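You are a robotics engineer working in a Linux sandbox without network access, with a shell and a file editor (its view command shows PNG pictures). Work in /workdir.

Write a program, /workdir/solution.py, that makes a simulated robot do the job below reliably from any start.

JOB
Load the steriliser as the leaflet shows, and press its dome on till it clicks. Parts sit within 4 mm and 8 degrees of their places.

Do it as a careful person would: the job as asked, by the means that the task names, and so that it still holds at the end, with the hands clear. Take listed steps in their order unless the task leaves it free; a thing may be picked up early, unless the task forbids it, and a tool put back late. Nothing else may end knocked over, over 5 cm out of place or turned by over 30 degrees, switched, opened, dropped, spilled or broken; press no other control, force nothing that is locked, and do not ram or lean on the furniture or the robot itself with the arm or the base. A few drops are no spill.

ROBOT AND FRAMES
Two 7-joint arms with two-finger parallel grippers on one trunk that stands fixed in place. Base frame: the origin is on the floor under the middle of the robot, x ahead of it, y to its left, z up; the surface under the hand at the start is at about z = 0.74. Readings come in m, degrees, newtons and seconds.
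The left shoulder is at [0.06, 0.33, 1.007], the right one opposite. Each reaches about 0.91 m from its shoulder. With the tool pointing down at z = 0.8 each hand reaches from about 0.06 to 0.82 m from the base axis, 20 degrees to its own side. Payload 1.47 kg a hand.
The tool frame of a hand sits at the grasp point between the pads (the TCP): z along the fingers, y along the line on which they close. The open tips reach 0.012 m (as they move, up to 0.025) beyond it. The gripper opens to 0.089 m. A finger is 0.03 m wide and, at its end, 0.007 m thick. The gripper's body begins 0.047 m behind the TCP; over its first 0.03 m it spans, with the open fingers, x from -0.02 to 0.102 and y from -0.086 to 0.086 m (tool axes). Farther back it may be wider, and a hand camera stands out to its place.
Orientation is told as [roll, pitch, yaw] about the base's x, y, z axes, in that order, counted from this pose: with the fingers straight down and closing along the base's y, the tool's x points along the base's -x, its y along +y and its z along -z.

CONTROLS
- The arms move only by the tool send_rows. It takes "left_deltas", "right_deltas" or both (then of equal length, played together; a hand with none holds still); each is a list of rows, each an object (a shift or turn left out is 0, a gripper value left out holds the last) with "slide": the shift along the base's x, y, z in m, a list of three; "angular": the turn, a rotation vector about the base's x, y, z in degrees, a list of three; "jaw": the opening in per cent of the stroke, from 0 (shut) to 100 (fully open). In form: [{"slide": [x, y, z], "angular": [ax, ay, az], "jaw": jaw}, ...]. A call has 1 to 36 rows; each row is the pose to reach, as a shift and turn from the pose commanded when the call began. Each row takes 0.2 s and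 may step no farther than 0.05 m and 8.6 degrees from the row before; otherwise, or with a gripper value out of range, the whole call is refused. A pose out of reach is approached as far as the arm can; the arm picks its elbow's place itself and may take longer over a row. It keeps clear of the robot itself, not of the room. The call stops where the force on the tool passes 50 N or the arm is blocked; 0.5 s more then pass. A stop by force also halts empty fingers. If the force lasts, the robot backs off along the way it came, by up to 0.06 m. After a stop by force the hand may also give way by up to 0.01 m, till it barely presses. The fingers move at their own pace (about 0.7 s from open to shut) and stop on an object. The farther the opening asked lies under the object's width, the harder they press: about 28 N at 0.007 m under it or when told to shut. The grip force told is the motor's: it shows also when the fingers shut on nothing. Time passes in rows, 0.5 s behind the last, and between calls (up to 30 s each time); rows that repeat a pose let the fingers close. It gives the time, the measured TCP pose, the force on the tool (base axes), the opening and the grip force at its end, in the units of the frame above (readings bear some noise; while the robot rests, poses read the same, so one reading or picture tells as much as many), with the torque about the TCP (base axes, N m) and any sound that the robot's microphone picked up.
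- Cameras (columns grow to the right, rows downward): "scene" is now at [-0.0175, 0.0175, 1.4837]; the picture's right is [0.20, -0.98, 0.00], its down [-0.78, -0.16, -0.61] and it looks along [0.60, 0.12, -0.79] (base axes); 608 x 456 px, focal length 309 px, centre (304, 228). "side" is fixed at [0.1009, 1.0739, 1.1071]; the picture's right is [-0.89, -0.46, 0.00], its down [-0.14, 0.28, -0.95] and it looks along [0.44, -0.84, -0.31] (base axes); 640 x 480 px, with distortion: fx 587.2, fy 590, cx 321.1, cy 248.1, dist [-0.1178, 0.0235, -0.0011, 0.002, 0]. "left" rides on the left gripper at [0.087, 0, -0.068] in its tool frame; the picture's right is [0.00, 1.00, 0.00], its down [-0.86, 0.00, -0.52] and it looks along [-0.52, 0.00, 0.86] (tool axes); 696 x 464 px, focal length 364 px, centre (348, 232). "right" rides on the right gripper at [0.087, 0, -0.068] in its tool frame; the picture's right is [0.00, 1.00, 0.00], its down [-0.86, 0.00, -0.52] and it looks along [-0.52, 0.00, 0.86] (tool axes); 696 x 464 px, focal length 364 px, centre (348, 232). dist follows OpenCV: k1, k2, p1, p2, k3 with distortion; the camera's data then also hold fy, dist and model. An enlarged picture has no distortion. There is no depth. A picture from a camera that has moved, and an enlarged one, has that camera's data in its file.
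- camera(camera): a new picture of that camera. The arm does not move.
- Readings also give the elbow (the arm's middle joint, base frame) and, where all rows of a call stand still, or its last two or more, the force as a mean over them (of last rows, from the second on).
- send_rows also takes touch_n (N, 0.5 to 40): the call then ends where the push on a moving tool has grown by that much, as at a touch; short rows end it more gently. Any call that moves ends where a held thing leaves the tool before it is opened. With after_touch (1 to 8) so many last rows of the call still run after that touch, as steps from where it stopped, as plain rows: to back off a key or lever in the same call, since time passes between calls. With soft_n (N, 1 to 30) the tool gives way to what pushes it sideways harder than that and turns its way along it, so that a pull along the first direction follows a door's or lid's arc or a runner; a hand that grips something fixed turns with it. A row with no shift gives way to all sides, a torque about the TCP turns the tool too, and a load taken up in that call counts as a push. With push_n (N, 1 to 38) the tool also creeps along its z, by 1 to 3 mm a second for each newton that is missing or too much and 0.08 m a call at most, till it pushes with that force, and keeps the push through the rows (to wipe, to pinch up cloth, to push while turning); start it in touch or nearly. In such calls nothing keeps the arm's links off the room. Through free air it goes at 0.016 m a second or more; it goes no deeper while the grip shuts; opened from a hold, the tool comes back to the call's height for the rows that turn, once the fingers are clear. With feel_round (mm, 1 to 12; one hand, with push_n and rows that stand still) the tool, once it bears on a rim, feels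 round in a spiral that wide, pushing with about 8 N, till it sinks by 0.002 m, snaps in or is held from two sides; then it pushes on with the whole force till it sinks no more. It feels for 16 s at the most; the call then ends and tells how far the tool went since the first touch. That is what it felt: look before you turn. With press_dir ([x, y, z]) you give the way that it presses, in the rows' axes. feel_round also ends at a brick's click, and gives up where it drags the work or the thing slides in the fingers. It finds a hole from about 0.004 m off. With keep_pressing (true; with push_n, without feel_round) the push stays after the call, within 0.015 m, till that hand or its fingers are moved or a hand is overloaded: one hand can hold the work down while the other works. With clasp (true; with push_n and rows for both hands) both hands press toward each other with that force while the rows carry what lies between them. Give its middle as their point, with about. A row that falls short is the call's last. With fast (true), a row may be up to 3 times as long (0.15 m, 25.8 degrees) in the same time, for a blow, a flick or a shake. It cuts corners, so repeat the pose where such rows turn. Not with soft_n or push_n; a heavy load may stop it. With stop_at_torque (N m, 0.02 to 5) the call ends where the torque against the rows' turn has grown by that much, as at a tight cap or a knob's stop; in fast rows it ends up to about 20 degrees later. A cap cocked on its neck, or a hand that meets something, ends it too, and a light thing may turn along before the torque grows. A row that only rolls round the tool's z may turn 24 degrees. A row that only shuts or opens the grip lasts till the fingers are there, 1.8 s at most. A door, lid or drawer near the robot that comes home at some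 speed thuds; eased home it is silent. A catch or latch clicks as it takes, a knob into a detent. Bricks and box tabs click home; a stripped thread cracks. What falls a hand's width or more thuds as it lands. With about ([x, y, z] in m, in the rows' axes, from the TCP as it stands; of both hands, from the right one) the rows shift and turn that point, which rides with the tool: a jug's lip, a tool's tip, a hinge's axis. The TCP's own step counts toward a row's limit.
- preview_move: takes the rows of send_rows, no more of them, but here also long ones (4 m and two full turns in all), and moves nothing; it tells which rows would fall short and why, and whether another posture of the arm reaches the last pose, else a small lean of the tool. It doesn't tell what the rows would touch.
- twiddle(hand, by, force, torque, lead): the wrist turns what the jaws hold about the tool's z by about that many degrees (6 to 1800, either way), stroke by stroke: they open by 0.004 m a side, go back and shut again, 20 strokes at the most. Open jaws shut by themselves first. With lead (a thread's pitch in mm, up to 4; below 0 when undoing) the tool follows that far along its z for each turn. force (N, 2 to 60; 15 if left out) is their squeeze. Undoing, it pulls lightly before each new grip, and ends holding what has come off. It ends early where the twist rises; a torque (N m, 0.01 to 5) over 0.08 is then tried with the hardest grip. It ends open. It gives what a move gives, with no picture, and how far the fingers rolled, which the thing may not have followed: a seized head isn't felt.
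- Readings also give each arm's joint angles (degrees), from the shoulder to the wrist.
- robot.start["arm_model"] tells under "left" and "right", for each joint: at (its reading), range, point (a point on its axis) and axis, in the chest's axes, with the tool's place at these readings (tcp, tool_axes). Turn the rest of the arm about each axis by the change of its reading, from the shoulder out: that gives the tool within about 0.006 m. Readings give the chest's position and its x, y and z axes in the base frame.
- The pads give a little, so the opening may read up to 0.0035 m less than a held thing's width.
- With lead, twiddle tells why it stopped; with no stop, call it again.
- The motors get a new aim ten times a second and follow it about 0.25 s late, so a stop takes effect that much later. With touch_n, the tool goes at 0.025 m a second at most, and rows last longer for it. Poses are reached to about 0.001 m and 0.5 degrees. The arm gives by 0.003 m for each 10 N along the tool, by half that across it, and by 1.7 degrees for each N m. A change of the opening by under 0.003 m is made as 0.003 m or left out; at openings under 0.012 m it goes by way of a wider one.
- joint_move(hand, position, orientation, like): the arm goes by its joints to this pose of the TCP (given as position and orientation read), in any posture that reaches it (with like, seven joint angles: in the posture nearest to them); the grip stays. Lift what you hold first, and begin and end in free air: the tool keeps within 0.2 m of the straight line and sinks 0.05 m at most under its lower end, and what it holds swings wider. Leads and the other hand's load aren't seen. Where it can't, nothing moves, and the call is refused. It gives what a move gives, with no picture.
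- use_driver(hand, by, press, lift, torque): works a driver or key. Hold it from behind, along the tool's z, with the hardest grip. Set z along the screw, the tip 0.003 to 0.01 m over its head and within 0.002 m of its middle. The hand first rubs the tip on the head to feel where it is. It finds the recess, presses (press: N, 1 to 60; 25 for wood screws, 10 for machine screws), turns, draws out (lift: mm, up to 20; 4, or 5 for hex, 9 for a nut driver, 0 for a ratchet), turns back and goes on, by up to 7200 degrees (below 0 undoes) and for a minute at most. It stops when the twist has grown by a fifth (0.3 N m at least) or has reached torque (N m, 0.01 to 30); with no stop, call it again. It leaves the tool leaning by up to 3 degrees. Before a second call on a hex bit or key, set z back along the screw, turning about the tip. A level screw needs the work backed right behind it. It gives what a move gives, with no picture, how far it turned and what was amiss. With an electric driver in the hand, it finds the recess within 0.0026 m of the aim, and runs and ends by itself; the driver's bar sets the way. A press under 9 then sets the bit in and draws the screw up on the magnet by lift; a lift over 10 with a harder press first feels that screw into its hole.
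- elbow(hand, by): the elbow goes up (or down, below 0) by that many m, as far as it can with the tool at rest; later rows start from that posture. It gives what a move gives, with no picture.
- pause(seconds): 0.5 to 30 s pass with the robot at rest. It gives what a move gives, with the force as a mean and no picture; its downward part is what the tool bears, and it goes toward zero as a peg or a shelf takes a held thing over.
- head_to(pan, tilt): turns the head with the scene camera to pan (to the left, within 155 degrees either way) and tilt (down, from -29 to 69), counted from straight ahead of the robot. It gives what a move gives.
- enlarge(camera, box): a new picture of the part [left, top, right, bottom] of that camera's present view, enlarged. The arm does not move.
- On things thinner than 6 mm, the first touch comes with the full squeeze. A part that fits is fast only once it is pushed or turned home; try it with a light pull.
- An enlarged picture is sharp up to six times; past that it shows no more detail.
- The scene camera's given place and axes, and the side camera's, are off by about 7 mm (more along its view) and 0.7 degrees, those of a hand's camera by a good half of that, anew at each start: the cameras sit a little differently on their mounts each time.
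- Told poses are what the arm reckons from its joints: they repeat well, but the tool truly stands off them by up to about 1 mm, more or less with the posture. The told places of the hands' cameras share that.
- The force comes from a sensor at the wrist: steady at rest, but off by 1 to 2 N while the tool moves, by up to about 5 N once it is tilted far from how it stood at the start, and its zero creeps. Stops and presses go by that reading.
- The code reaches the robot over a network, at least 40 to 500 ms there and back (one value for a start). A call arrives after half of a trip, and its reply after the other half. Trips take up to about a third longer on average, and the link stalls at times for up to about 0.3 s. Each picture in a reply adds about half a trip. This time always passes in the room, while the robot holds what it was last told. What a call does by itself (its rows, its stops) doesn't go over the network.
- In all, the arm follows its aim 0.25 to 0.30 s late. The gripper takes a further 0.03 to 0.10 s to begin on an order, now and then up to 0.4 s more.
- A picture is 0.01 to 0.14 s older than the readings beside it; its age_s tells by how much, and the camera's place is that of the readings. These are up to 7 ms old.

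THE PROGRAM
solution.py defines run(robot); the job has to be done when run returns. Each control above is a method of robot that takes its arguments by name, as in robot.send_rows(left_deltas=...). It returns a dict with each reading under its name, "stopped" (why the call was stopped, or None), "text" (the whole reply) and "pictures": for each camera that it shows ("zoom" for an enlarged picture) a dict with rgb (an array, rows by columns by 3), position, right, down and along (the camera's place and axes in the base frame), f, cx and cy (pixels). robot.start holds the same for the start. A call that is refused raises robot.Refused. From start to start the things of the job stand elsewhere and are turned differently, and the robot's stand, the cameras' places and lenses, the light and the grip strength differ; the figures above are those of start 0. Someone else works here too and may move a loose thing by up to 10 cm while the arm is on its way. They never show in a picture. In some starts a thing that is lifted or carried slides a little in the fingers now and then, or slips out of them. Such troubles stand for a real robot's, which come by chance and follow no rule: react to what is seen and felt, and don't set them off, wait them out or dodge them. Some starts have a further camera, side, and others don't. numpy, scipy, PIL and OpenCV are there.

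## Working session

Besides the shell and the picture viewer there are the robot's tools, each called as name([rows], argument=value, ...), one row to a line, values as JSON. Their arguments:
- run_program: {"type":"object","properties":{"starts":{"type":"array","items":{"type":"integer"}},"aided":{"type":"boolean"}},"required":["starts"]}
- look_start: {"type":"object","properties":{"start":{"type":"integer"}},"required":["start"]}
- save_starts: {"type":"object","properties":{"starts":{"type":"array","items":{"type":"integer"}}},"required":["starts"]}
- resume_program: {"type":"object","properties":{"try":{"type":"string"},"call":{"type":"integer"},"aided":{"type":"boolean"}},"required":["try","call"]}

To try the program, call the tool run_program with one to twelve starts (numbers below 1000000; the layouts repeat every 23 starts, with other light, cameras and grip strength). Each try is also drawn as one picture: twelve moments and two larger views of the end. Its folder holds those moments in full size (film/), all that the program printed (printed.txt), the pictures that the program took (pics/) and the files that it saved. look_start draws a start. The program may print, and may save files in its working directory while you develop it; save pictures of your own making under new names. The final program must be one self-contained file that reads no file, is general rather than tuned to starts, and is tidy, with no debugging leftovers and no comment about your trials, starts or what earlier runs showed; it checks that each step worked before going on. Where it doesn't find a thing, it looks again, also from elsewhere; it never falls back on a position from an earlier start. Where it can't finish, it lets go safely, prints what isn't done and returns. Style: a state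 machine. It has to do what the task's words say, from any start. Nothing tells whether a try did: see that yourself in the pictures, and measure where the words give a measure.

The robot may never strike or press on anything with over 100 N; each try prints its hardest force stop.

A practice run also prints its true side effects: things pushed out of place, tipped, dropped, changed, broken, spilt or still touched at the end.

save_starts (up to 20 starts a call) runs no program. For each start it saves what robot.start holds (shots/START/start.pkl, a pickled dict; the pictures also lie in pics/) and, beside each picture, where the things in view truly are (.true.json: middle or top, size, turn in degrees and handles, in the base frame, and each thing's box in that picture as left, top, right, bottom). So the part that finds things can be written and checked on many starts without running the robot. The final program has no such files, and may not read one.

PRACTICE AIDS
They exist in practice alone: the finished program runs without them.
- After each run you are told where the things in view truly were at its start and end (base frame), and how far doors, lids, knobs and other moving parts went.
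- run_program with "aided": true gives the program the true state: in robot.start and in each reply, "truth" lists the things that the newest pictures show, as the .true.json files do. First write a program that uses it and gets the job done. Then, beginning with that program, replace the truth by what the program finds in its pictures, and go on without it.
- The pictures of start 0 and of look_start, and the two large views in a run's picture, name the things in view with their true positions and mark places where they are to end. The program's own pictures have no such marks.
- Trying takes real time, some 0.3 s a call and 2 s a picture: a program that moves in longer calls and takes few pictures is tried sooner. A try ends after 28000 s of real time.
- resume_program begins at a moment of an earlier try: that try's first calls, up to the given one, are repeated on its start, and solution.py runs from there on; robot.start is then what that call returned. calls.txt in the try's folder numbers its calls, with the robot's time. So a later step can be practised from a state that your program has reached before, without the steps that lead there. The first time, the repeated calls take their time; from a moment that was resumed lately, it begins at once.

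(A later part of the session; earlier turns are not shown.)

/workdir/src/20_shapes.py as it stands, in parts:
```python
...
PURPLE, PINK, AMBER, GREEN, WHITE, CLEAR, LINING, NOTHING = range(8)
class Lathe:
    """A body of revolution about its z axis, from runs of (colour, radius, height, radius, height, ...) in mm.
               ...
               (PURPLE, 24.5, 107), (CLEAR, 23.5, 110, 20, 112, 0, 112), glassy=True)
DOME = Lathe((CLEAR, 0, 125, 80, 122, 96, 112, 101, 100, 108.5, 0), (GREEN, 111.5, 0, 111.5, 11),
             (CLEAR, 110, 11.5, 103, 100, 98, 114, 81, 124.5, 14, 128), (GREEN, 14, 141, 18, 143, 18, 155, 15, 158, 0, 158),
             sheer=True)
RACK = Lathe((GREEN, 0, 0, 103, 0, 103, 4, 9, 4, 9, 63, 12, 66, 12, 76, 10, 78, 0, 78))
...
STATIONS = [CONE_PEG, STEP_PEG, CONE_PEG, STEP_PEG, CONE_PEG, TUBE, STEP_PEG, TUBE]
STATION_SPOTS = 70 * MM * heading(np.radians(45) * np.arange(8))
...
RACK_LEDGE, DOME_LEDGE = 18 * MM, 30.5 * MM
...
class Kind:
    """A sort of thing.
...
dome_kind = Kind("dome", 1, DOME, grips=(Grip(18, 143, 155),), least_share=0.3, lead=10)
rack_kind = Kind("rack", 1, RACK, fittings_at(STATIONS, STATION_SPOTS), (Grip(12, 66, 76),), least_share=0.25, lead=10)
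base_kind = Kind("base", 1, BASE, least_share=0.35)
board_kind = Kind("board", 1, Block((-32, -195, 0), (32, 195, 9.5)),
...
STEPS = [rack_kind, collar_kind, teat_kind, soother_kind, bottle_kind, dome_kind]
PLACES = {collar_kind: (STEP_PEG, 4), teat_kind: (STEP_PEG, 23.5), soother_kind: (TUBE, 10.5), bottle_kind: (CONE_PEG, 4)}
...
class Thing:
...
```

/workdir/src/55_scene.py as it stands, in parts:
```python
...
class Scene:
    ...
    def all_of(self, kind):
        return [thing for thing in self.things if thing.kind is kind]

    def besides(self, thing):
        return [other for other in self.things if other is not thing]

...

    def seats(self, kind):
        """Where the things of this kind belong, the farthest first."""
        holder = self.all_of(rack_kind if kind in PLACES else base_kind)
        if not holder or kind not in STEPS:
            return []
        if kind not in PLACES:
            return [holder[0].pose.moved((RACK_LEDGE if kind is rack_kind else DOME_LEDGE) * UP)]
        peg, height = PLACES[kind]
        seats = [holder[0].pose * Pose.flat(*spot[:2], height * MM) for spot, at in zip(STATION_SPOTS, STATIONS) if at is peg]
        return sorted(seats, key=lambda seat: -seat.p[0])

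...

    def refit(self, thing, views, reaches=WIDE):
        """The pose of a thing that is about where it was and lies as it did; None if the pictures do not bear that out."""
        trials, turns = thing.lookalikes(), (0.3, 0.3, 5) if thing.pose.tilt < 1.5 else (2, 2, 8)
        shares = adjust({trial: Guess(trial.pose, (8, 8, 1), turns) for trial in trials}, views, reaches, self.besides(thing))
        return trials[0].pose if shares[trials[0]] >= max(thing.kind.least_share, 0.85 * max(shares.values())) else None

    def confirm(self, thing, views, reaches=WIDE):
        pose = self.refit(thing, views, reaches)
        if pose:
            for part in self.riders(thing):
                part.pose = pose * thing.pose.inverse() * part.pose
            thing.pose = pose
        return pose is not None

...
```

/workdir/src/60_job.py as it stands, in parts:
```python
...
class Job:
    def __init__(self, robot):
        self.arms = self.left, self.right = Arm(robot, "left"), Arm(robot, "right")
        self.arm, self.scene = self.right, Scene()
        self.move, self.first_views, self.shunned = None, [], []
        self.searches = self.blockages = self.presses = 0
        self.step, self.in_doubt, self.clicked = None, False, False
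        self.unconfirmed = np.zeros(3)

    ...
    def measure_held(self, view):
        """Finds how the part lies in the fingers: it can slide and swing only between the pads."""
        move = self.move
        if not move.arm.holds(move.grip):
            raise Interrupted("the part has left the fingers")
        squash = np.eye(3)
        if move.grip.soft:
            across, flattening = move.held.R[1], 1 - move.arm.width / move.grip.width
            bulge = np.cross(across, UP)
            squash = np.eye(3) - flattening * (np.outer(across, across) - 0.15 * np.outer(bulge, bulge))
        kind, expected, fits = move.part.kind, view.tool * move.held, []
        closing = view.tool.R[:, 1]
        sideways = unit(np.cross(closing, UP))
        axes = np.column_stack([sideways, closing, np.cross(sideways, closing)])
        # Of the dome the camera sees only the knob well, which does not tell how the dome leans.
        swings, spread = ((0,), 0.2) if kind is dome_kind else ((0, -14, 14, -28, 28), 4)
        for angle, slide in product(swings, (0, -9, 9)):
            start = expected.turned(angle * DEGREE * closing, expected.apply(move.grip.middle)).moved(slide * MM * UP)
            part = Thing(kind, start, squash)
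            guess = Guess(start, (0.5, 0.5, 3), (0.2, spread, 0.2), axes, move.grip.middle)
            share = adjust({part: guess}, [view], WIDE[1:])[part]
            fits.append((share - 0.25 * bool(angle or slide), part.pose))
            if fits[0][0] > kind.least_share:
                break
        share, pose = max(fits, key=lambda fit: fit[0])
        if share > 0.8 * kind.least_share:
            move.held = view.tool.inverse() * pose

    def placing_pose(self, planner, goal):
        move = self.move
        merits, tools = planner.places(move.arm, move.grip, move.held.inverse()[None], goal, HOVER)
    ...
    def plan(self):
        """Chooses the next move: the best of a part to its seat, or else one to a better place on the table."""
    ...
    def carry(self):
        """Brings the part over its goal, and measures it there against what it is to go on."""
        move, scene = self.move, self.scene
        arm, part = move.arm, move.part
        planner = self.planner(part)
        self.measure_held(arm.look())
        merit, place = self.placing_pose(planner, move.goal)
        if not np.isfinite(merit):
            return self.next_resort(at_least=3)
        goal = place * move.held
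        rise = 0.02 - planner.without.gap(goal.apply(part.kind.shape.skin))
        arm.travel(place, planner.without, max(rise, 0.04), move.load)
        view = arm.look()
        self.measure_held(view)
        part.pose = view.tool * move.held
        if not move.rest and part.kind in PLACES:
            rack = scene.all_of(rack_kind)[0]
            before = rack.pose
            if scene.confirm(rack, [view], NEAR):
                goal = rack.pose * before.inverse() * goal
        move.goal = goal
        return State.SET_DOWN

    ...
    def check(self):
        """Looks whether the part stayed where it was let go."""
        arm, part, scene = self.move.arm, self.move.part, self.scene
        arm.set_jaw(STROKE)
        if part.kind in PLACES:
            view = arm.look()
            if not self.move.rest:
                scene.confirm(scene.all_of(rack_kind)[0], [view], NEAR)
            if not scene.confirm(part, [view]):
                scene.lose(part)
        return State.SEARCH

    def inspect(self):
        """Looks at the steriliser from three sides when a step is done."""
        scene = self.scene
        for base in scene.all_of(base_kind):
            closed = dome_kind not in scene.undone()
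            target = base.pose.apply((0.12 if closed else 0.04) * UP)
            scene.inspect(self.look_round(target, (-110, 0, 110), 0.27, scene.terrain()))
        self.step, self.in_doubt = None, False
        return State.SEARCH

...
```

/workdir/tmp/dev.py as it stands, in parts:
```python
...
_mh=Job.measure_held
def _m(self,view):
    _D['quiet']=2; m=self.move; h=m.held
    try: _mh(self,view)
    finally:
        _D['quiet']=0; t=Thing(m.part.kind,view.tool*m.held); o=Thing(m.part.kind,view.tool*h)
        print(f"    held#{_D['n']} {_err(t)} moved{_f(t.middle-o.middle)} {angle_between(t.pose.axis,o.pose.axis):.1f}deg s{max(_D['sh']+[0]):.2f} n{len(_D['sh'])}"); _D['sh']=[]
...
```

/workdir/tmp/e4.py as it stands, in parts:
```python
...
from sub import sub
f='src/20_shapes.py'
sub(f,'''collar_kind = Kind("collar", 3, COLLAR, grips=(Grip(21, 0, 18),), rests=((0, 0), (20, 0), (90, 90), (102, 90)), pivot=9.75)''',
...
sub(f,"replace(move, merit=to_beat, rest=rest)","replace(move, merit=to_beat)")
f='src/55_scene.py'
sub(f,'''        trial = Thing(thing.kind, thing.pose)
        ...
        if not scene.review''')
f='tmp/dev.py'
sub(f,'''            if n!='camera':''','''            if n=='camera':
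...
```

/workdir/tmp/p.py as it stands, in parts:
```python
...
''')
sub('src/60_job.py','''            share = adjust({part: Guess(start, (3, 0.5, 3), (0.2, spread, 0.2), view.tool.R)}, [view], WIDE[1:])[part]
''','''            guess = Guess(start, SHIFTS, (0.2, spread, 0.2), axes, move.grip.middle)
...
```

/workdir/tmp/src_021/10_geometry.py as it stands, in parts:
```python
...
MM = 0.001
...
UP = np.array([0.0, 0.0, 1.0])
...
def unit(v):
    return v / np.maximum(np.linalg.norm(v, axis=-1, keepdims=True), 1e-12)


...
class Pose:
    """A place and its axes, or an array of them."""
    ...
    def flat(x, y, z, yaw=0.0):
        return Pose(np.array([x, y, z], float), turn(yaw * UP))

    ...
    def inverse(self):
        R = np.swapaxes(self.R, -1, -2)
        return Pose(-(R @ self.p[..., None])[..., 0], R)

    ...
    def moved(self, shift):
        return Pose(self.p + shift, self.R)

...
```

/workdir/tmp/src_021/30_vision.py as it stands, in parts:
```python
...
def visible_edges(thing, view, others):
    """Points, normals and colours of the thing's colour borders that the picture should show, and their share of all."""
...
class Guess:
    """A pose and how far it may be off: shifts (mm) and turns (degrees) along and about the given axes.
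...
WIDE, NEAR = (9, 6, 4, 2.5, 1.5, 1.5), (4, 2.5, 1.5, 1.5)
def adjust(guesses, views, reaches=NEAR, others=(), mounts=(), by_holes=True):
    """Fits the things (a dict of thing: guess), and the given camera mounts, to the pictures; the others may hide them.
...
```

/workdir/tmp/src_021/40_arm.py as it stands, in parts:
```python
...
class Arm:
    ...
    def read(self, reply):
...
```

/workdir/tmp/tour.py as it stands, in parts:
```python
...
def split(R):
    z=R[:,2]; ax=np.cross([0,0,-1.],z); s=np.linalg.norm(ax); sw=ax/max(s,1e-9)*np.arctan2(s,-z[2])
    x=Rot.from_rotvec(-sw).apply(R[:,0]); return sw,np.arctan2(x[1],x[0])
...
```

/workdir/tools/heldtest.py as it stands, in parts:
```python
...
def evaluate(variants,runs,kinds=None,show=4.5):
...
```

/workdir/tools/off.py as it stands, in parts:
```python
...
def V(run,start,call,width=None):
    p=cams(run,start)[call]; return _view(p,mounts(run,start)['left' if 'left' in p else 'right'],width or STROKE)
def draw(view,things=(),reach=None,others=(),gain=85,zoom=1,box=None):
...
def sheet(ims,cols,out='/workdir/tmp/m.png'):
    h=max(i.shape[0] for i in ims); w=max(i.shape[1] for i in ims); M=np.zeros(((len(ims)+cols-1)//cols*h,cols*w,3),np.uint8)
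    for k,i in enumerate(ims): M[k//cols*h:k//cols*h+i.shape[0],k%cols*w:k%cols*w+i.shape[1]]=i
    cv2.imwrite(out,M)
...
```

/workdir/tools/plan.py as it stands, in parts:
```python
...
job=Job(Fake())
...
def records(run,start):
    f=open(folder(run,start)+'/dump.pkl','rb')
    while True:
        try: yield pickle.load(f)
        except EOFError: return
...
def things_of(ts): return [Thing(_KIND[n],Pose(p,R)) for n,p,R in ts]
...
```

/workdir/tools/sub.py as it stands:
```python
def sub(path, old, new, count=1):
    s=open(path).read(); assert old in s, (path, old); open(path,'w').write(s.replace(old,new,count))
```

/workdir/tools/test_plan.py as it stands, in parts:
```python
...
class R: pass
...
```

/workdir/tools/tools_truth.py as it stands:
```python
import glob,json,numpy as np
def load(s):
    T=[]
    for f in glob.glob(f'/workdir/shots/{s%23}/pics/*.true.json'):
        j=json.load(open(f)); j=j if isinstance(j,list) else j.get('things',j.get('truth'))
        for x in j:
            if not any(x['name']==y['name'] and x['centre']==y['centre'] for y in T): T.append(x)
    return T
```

```bash
cd /workdir && cat > tmp/d5.py <<'EOF'
exec(open('/workdir/tools/plan.py').read())
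ims=[]
for run in (21,19):
  for d in sorted(glob.glob(f'runs/{run:03d}_start*')):
    s=int(d.split('start')[1])
    rs=[r for r in records(run,s) if r['state']=='carry' and r['held'] and r['held'][0]=='rack'][:2]
    for k,r in enumerate(rs):
        if k%2==0: continue
        v=V(run,s,r['n'],r['width']); sc=job.scene; sc.things=things_of(r['things'])
        start=v.tool*Pose(r['held'][1],r['held'][2])
        base=sc.all_of(base_kind)[0]
        tr={x['name']:x for x in r['truth']}
        e=lambda t,n:(np.round((t.middle-tr[n]['centre'])*1000,1) if n in tr else None)
        closing=v.tool.R[:,1]; sideways=unit(np.cross(closing,UP)); axes=np.column_stack([sideways,closing,np.cross(sideways,closing)])
        t=Thing(rack_kind,start); sh=adjust({t:Guess(start,(.5,.5,3),(.2,4,.2),axes,rack_kind.grips[0].middle)},[v],WIDE[1:])[t]
        b=Thing(base_kind,base.pose); others=[o for o in sc.things if o is not base and o.kind is not rack_kind]+[t]
        sb=adjust({b:Guess(b.pose,(8,8,1),(.3,.3,5))},[v],NEAR,others)[b]
        print(run,s,r['side'][0],e(t,'peg rack'),'base',e(base,'steriliser base'),'->',e(b,'steriliser base'),f'{sb:.2f}',len(visible_edges(b,v,others)[0]))
        if len(ims)<3: ims.append(draw(v,[b],others=others))
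sheet(ims,3)
EOF
python3 tmp/d5.py
```

```text
21 23 l [ 1.  -1.3  0.7] base [ 0.7 -0.9 -0.1] -> [-0.2 -0.9 -0.9] 1.00 13
21 24 l [ 0.9 -0.5 -0.6] base [0.4 0.5 0. ] -> [ 0.7  1.  -0.1] 0.56 27
21 25 l [ 0.4 -1.7 -1.1] base [ 0.3 -0.4  0.3] -> [-0.6 -1.1 -0.9] 0.54 38
21 27 l [ 0.5 -0.2 -0.4] base [1.5 0.5 0.1] -> [0.9 1.3 0.1] 0.03 31
21 29 l [-0.6 -0.4  0.9] base [-0.1  0.5 -0.5] -> [-0.7  0.3 -1.1] 1.00 17
21 33 l [-0.8  0.8  0.1] base [-1.9  1.1  0.2] -> [-1.   1.6  0.2] 0.45 20
21 38 l [-0.9  0.7  0.3] base [-1.   0.4 -0.3] -> [-1.7 -0.  -1.2] 0.65 23
21 39 l [ 0.   0.8 -0.1] base [ 0.3  1.4 -0.5] -> [-0.3  1.4 -1.1] 0.53 40
21 40 l [-0.   1.2  0.3] base [-1.2  2.1 -0.1] -> [-0.9  1.  -0.6] 0.42 42
21 41 l [ 0.8  0.5 -0.1] base [-1.3  2.4 -0.4] -> [ 0.1  0.8 -1.6] 1.00 16
21 42 l [-1.9 -1.6  0. ] base [ 0.6 -0.6 -0.1] -> [-0.4  1.2 -0.1] 0.38 16
21 49 l [ 0.6 -1.4 -0.8] base [-1.5  1.7  0. ] -> [-0.8 -0.5 -1. ] 0.53 43
19 18 l [0.4 0.1 0. ] base [ 1.6  0.7 -0.2] -> [ 0.3  0.7 -1.3] 1.00 17
19 19 l [ 0.2 -0.1  2.1] base [-1.  -0.3 -0.6] -> [ 0.1  0.5 -0.3] 0.76 17
19 2 l [0.5 0.8 0.7] base [-1.   1.4 -0.2] -> [-0.   0.8 -1.1] 0.93 41
19 26 l [-1.2  0.6 -0.2] base [-0.9  1.1 -0.1] -> [-1.3  0.6 -1.1] 0.61 41
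19 28 l [-0.1 -1.3  1. ] base [ 0.6  0.3 -0.7] -> [-0.8 -0.3 -1.1] 0.45 40
19 30 l [ 1.9 -0.7 -1.6] base [ 1.   0.7 -0.6] -> [ 1.6 -0.8 -2.2] 0.89 44
19 31 l [ 0.  -0.   0.3] base [-1.  -1.2 -0.9] -> [-0.4 -0.6 -1.4] 0.67 42
19 32 l [0.2 0.9 0.1] base [ 0.6  0.6 -0.4] -> [-0.   0.8 -1.1] 1.00 14
19 34 l [-0.4 -0.6  0.6] base [-1.1  0.3 -0.2] -> [-1.4 -0.3 -1.1] 0.90 21
19 35 l [-0.2  1.8 -0.1] base [ 0.7  1.3 -0.3] -> [ 0.1  1.6 -1.3] 0.91 23
19 36 l [-0.4  0.1 -0.4] base [-1.7  0.8 -0.2] -> [-1.5  0.4 -1.4] 0.88 26
19 37 l [-0.6 -0.8  0.2] base [-0.3 -0.2 -0. ] -> [-0.9  0.1 -0.1] 0.47 32
```

View /workdir/tmp/m.png

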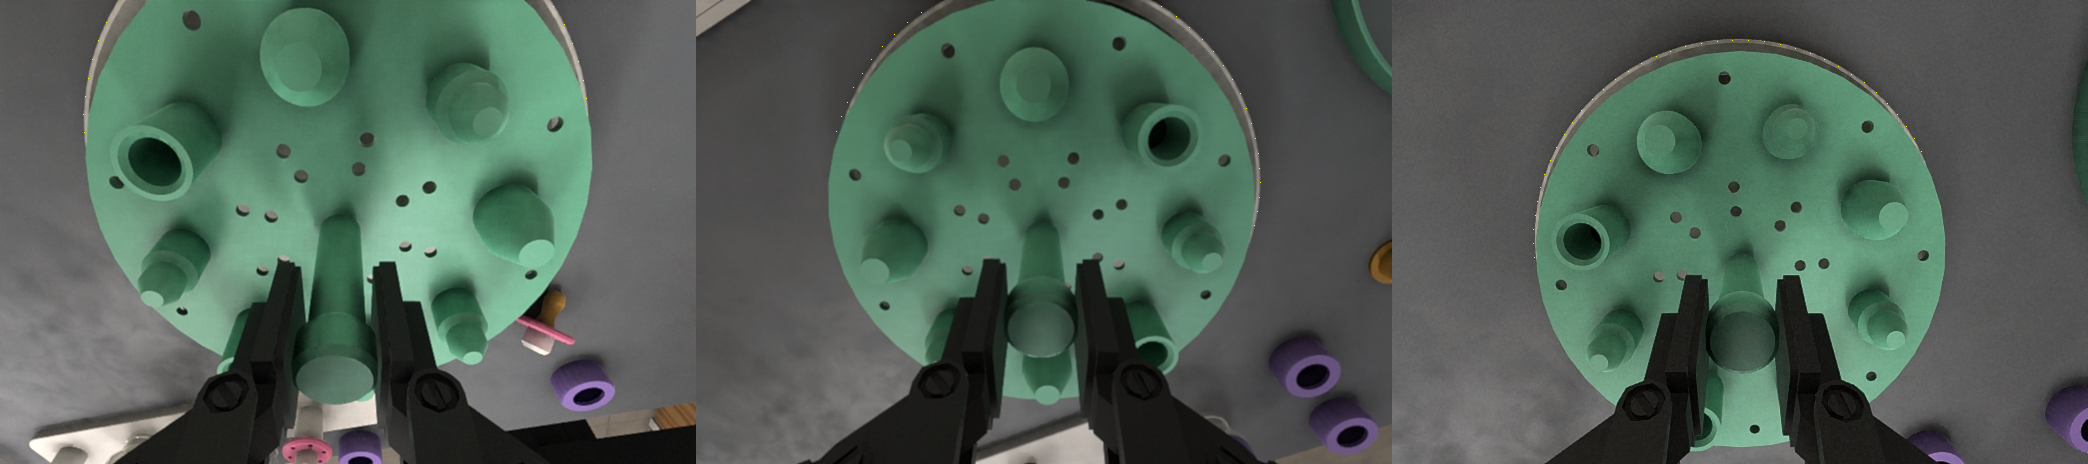

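```bash
cd /workdir && python3 - <<'EOF'
import sys; sys.path.insert(0,'tools')
from sub import sub
sub('src/20_shapes.py','''DOME = Lathe((CLEAR, 0, 125, 80, 122, 96, 112, 101, 100, 108.5, 0), (GREEN, 111.5, 0, 111.5, 11),
             (CLEAR, 110, 11.5, 103, 100, 98, 114, 81, 124.5, 14, 128), (GREEN, 14, 141, 18, 143, 18, 155, 15, 158, 0, 158),
             sheer=True)''','''DOME_RUNS = ((CLEAR, 0, 125, 80, 122, 96, 112, 101, 100, 108.5, 0), (GREEN, 111.5, 0, 111.5, 11),
             (CLEAR, 110, 11.5, 103, 100, 98, 114, 81, 124.5, 14, 128), (GREEN, 14, 141, 18, 143, 18, 155, 15, 158, 0, 158))
DOME = Lathe(*DOME_RUNS)''')
sub('src/20_shapes.py','''rack_kind = Kind(''','''held_dome_kind = replace(dome_kind, shape=Lathe(*DOME_RUNS, sheer=True), least_share=0.25)
rack_kind = Kind(''')
sub('src/20_shapes.py','BASE, least_share=0.35)','BASE, least_share=0.25)')
sub('src/55_scene.py','''    def seats(self, kind):
        """Where the things of this kind belong, the farthest first."""
        holder = self.all_of(rack_kind if kind in PLACES else base_kind)
        if not holder or kind not in STEPS:
            return []
        if kind not in PLACES:
            return [holder[0].pose.moved((RACK_LEDGE if kind is rack_kind else DOME_LEDGE) * UP)]
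        peg, height = PLACES[kind]
        seats = [holder[0].pose * Pose.flat(*spot[:2], height * MM) for spot, at in zip(STATION_SPOTS, STATIONS) if at is peg]
''','''    def holder(self, kind):
        """What the things of this kind go on."""
        return next(iter(self.all_of(rack_kind if kind in PLACES else base_kind)), None)

    def seats(self, kind):
        """Where the things of this kind belong, the farthest first."""
        holder = self.holder(kind)
        if not holder or kind not in STEPS:
            return []
        if kind not in PLACES:
            return [holder.pose.moved((RACK_LEDGE if kind is rack_kind else DOME_LEDGE) * UP)]
        peg, height = PLACES[kind]
        seats = [holder.pose * Pose.flat(*spot[:2], height * MM) for spot, at in zip(STATION_SPOTS, STATIONS) if at is peg]
''')
sub('src/55_scene.py','''    def refit(self, thing, views, reaches=WIDE):''','''    def refit(self, thing, views, reaches=WIDE, others=None):''')
sub('src/55_scene.py','''        shares = adjust({trial: Guess(trial.pose, (8, 8, 1), turns) for trial in trials}, views, reaches, self.besides(thing))
''','''        guesses = {trial: Guess(trial.pose, (8, 8, 1), turns) for trial in trials}
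        shares = adjust(guesses, views, reaches, others or self.besides(thing))
''')
sub('src/55_scene.py','''    def confirm(self, thing, views, reaches=WIDE):
        pose = self.refit(thing, views, reaches)
''','''    def confirm(self, thing, views, reaches=WIDE, others=None):
        """Updates the pose of a thing, and of what rides on it. Tells whether the pictures bear it out."""
        pose = self.refit(thing, views, reaches, others)
''')
sub('src/60_job.py','''        """Finds how the part lies in the fingers: it can slide and swing only between the pads."""''','''        """Finds how the part lies in the fingers, and gives it as seen: it can slide and swing only between the pads."""''')
sub('src/60_job.py','''        kind, expected, fits = move.part.kind, view.tool * move.held, []
        closing = view.tool.R[:, 1]
''','''        kind, roll = (held_dome_kind, 1) if move.part.kind is dome_kind else (move.part.kind, 0.2)
        expected, closing, fits = view.tool * move.held, view.tool.R[:, 1], []
''')
sub('src/60_job.py','''        # Of the dome the camera sees only the knob well, which does not tell how the dome leans.
        swings, spread = ((0,), 0.2) if kind is dome_kind else ((0, -14, 14, -28, 28), 4)
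        for angle, slide in product(swings, (0, -9, 9)):''','''        for angle, slide in product((0, -14, 14, -28, 28), (0, -9, 9)):''')
sub('src/60_job.py','(0.5, 0.5, 3), (0.2, spread, 0.2), axes','(0.5, 0.5, 3), (roll, 4, 0.2), axes')
sub('src/60_job.py','''            move.held = view.tool.inverse() * pose

''','''            move.held = view.tool.inverse() * pose
        return Thing(kind, view.tool * move.held)

''')
sub('src/60_job.py','''        self.measure_held(view)
        part.pose = view.tool * move.held
        if not move.rest and part.kind in PLACES:
            rack = scene.all_of(rack_kind)[0]
            before = rack.pose
            if scene.confirm(rack, [view], NEAR):
                goal = rack.pose * before.inverse() * goal
        move.goal = goal
''','''        seen = self.measure_held(view)
        part.pose = seen.pose
        # The rack, when held, hides what it goes on.
        if not move.rest and part.kind is not rack_kind:
            holder = scene.holder(part.kind)
            before = holder.pose
            if scene.confirm(holder, [view], NEAR, [seen if thing is part else thing for thing in scene.besides(holder)]):
                goal = holder.pose * before.inverse() * goal
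        move.goal = goal
''')
sub('src/60_job.py','''                scene.confirm(scene.all_of(rack_kind)[0], [view], NEAR)''','''                scene.confirm(scene.holder(part.kind), [view], NEAR)''')
sub('src/60_job.py','self.step, self.in_doubt, self.clicked = None, False, False','self.step, self.in_doubt, self.clicked = None, True, False')
sub('src/60_job.py','"""Looks at the steriliser from three sides when a step is done."""','"""Looks at the steriliser from three sides, before the first step and after each."""')
sub('tmp/dev.py','''    try: _mh(self,view)''','''    try: return _mh(self,view)''')
EOF
cat tools/heldtest.py | head -50
```

```text
"""offline in-hand fits: cases are cached; evaluate(label) runs Job.measure_held on each, chaining the looks of one grasp"""
exec(open('/workdir/tools/plan.py').read())
from collections import defaultdict
from types import SimpleNamespace as NS
def held_cases(runs,kinds=None):
  for run in runs:
    for d in sorted(glob.glob(f'/workdir/runs/{run:03d}_start*')):
      s=int(d.split('start')[1]); first=True; C=cams(run,s)
      for r in records(run,s):
        if r['state']=='approach': first=True
        if r['state']!='carry' or not r.get('held') or not r.get('truth'): continue
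        k=_KIND[r['held'][0]]; was,first=first,False
        if kinds and k.name not in kinds: continue
        tool=Pose(*r['tool']); held=Pose(*r['held'][1:3]); exp=(tool*held).apply(k.shape.middle)
        c=[x for x in r['truth'] if KN.get(x['name']) is k]
        x=min(c,key=lambda x:np.linalg.norm(x['centre']-exp)) if c else None
        if x is None or np.linalg.norm(x['centre']-exp)>.03: continue
        v=_view(C[r['n']],mounts(run,s)[r['side']],r['width']); v.tool=tool
        yield NS(id=(run,s,r['n']),kind=k,view=v,held=held,first=was,truth=x,width=r['width'],grip=[g for g in k.grips+k.spare_grips if g.radius==r['held'][3]][0])
def evaluate(variants,runs,kinds=None,show=4.5):
    E=defaultdict(list); last={}
    for c in held_cases(runs,kinds):
        for name,setup in variants.items():
            setup()
            job.move=NS(arm=NS(holds=lambda g:True,width=c.width),grip=c.grip,held=c.held if c.first or name not in last else last[name],part=Thing(c.kind,c.held))
            if name!='none': job.measure_held(c.view)
            last[name]=job.move.held; t=Thing(c.kind,c.view.tool*job.move.held); e=(t.middle-c.truth['centre'])*1000
            E[c.kind.name,name].append([np.hypot(*e[:2]),e[2],abs(t.pose.tilt-c.truth['tilt'])])
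            if name==list(variants)[-1] and np.linalg.norm(e)>show: print('   ',c.id,c.kind.name,e.round(1),round(float(t.pose.tilt)),c.truth['tilt'])
    for k,v in sorted(E.items()):
        v=np.array(v); print(k,len(v),'xy50/90/max',np.percentile(v[:,0],[50,90,100]).round(1),'z min/10/50/90/max',np.percentile(v[:,1],[0,10,50,90,100]).round(1),'dT90/max',np.percentile(v[:,2],[90,100]).round(1))
```

```bash
cd /workdir && sed -i 's/sheer=True), least_share=0.25)/sheer=True), least_share=0.38)/' src/20_shapes.py && cat > tmp/d6.py <<'EOF'
exec(open('/workdir/tools/heldtest.py').read())
evaluate({'now':lambda:None},(21,19,18),['dome'],show=3.5)
EOF
python3 tmp/d6.py; ./build.sh tmp/dev.py; awk 'length>130' src/*.py | wc -l; awk 'length>120' src/*.py | wc -l
```

```text
('dome', 'now') 72 xy50/90/max [1.2 2.  2.6] z min/10/50/90/max [-1.7 -0.6 -0.1  0.5  2. ] dT90/max [0.5 1.1]
4
44
```

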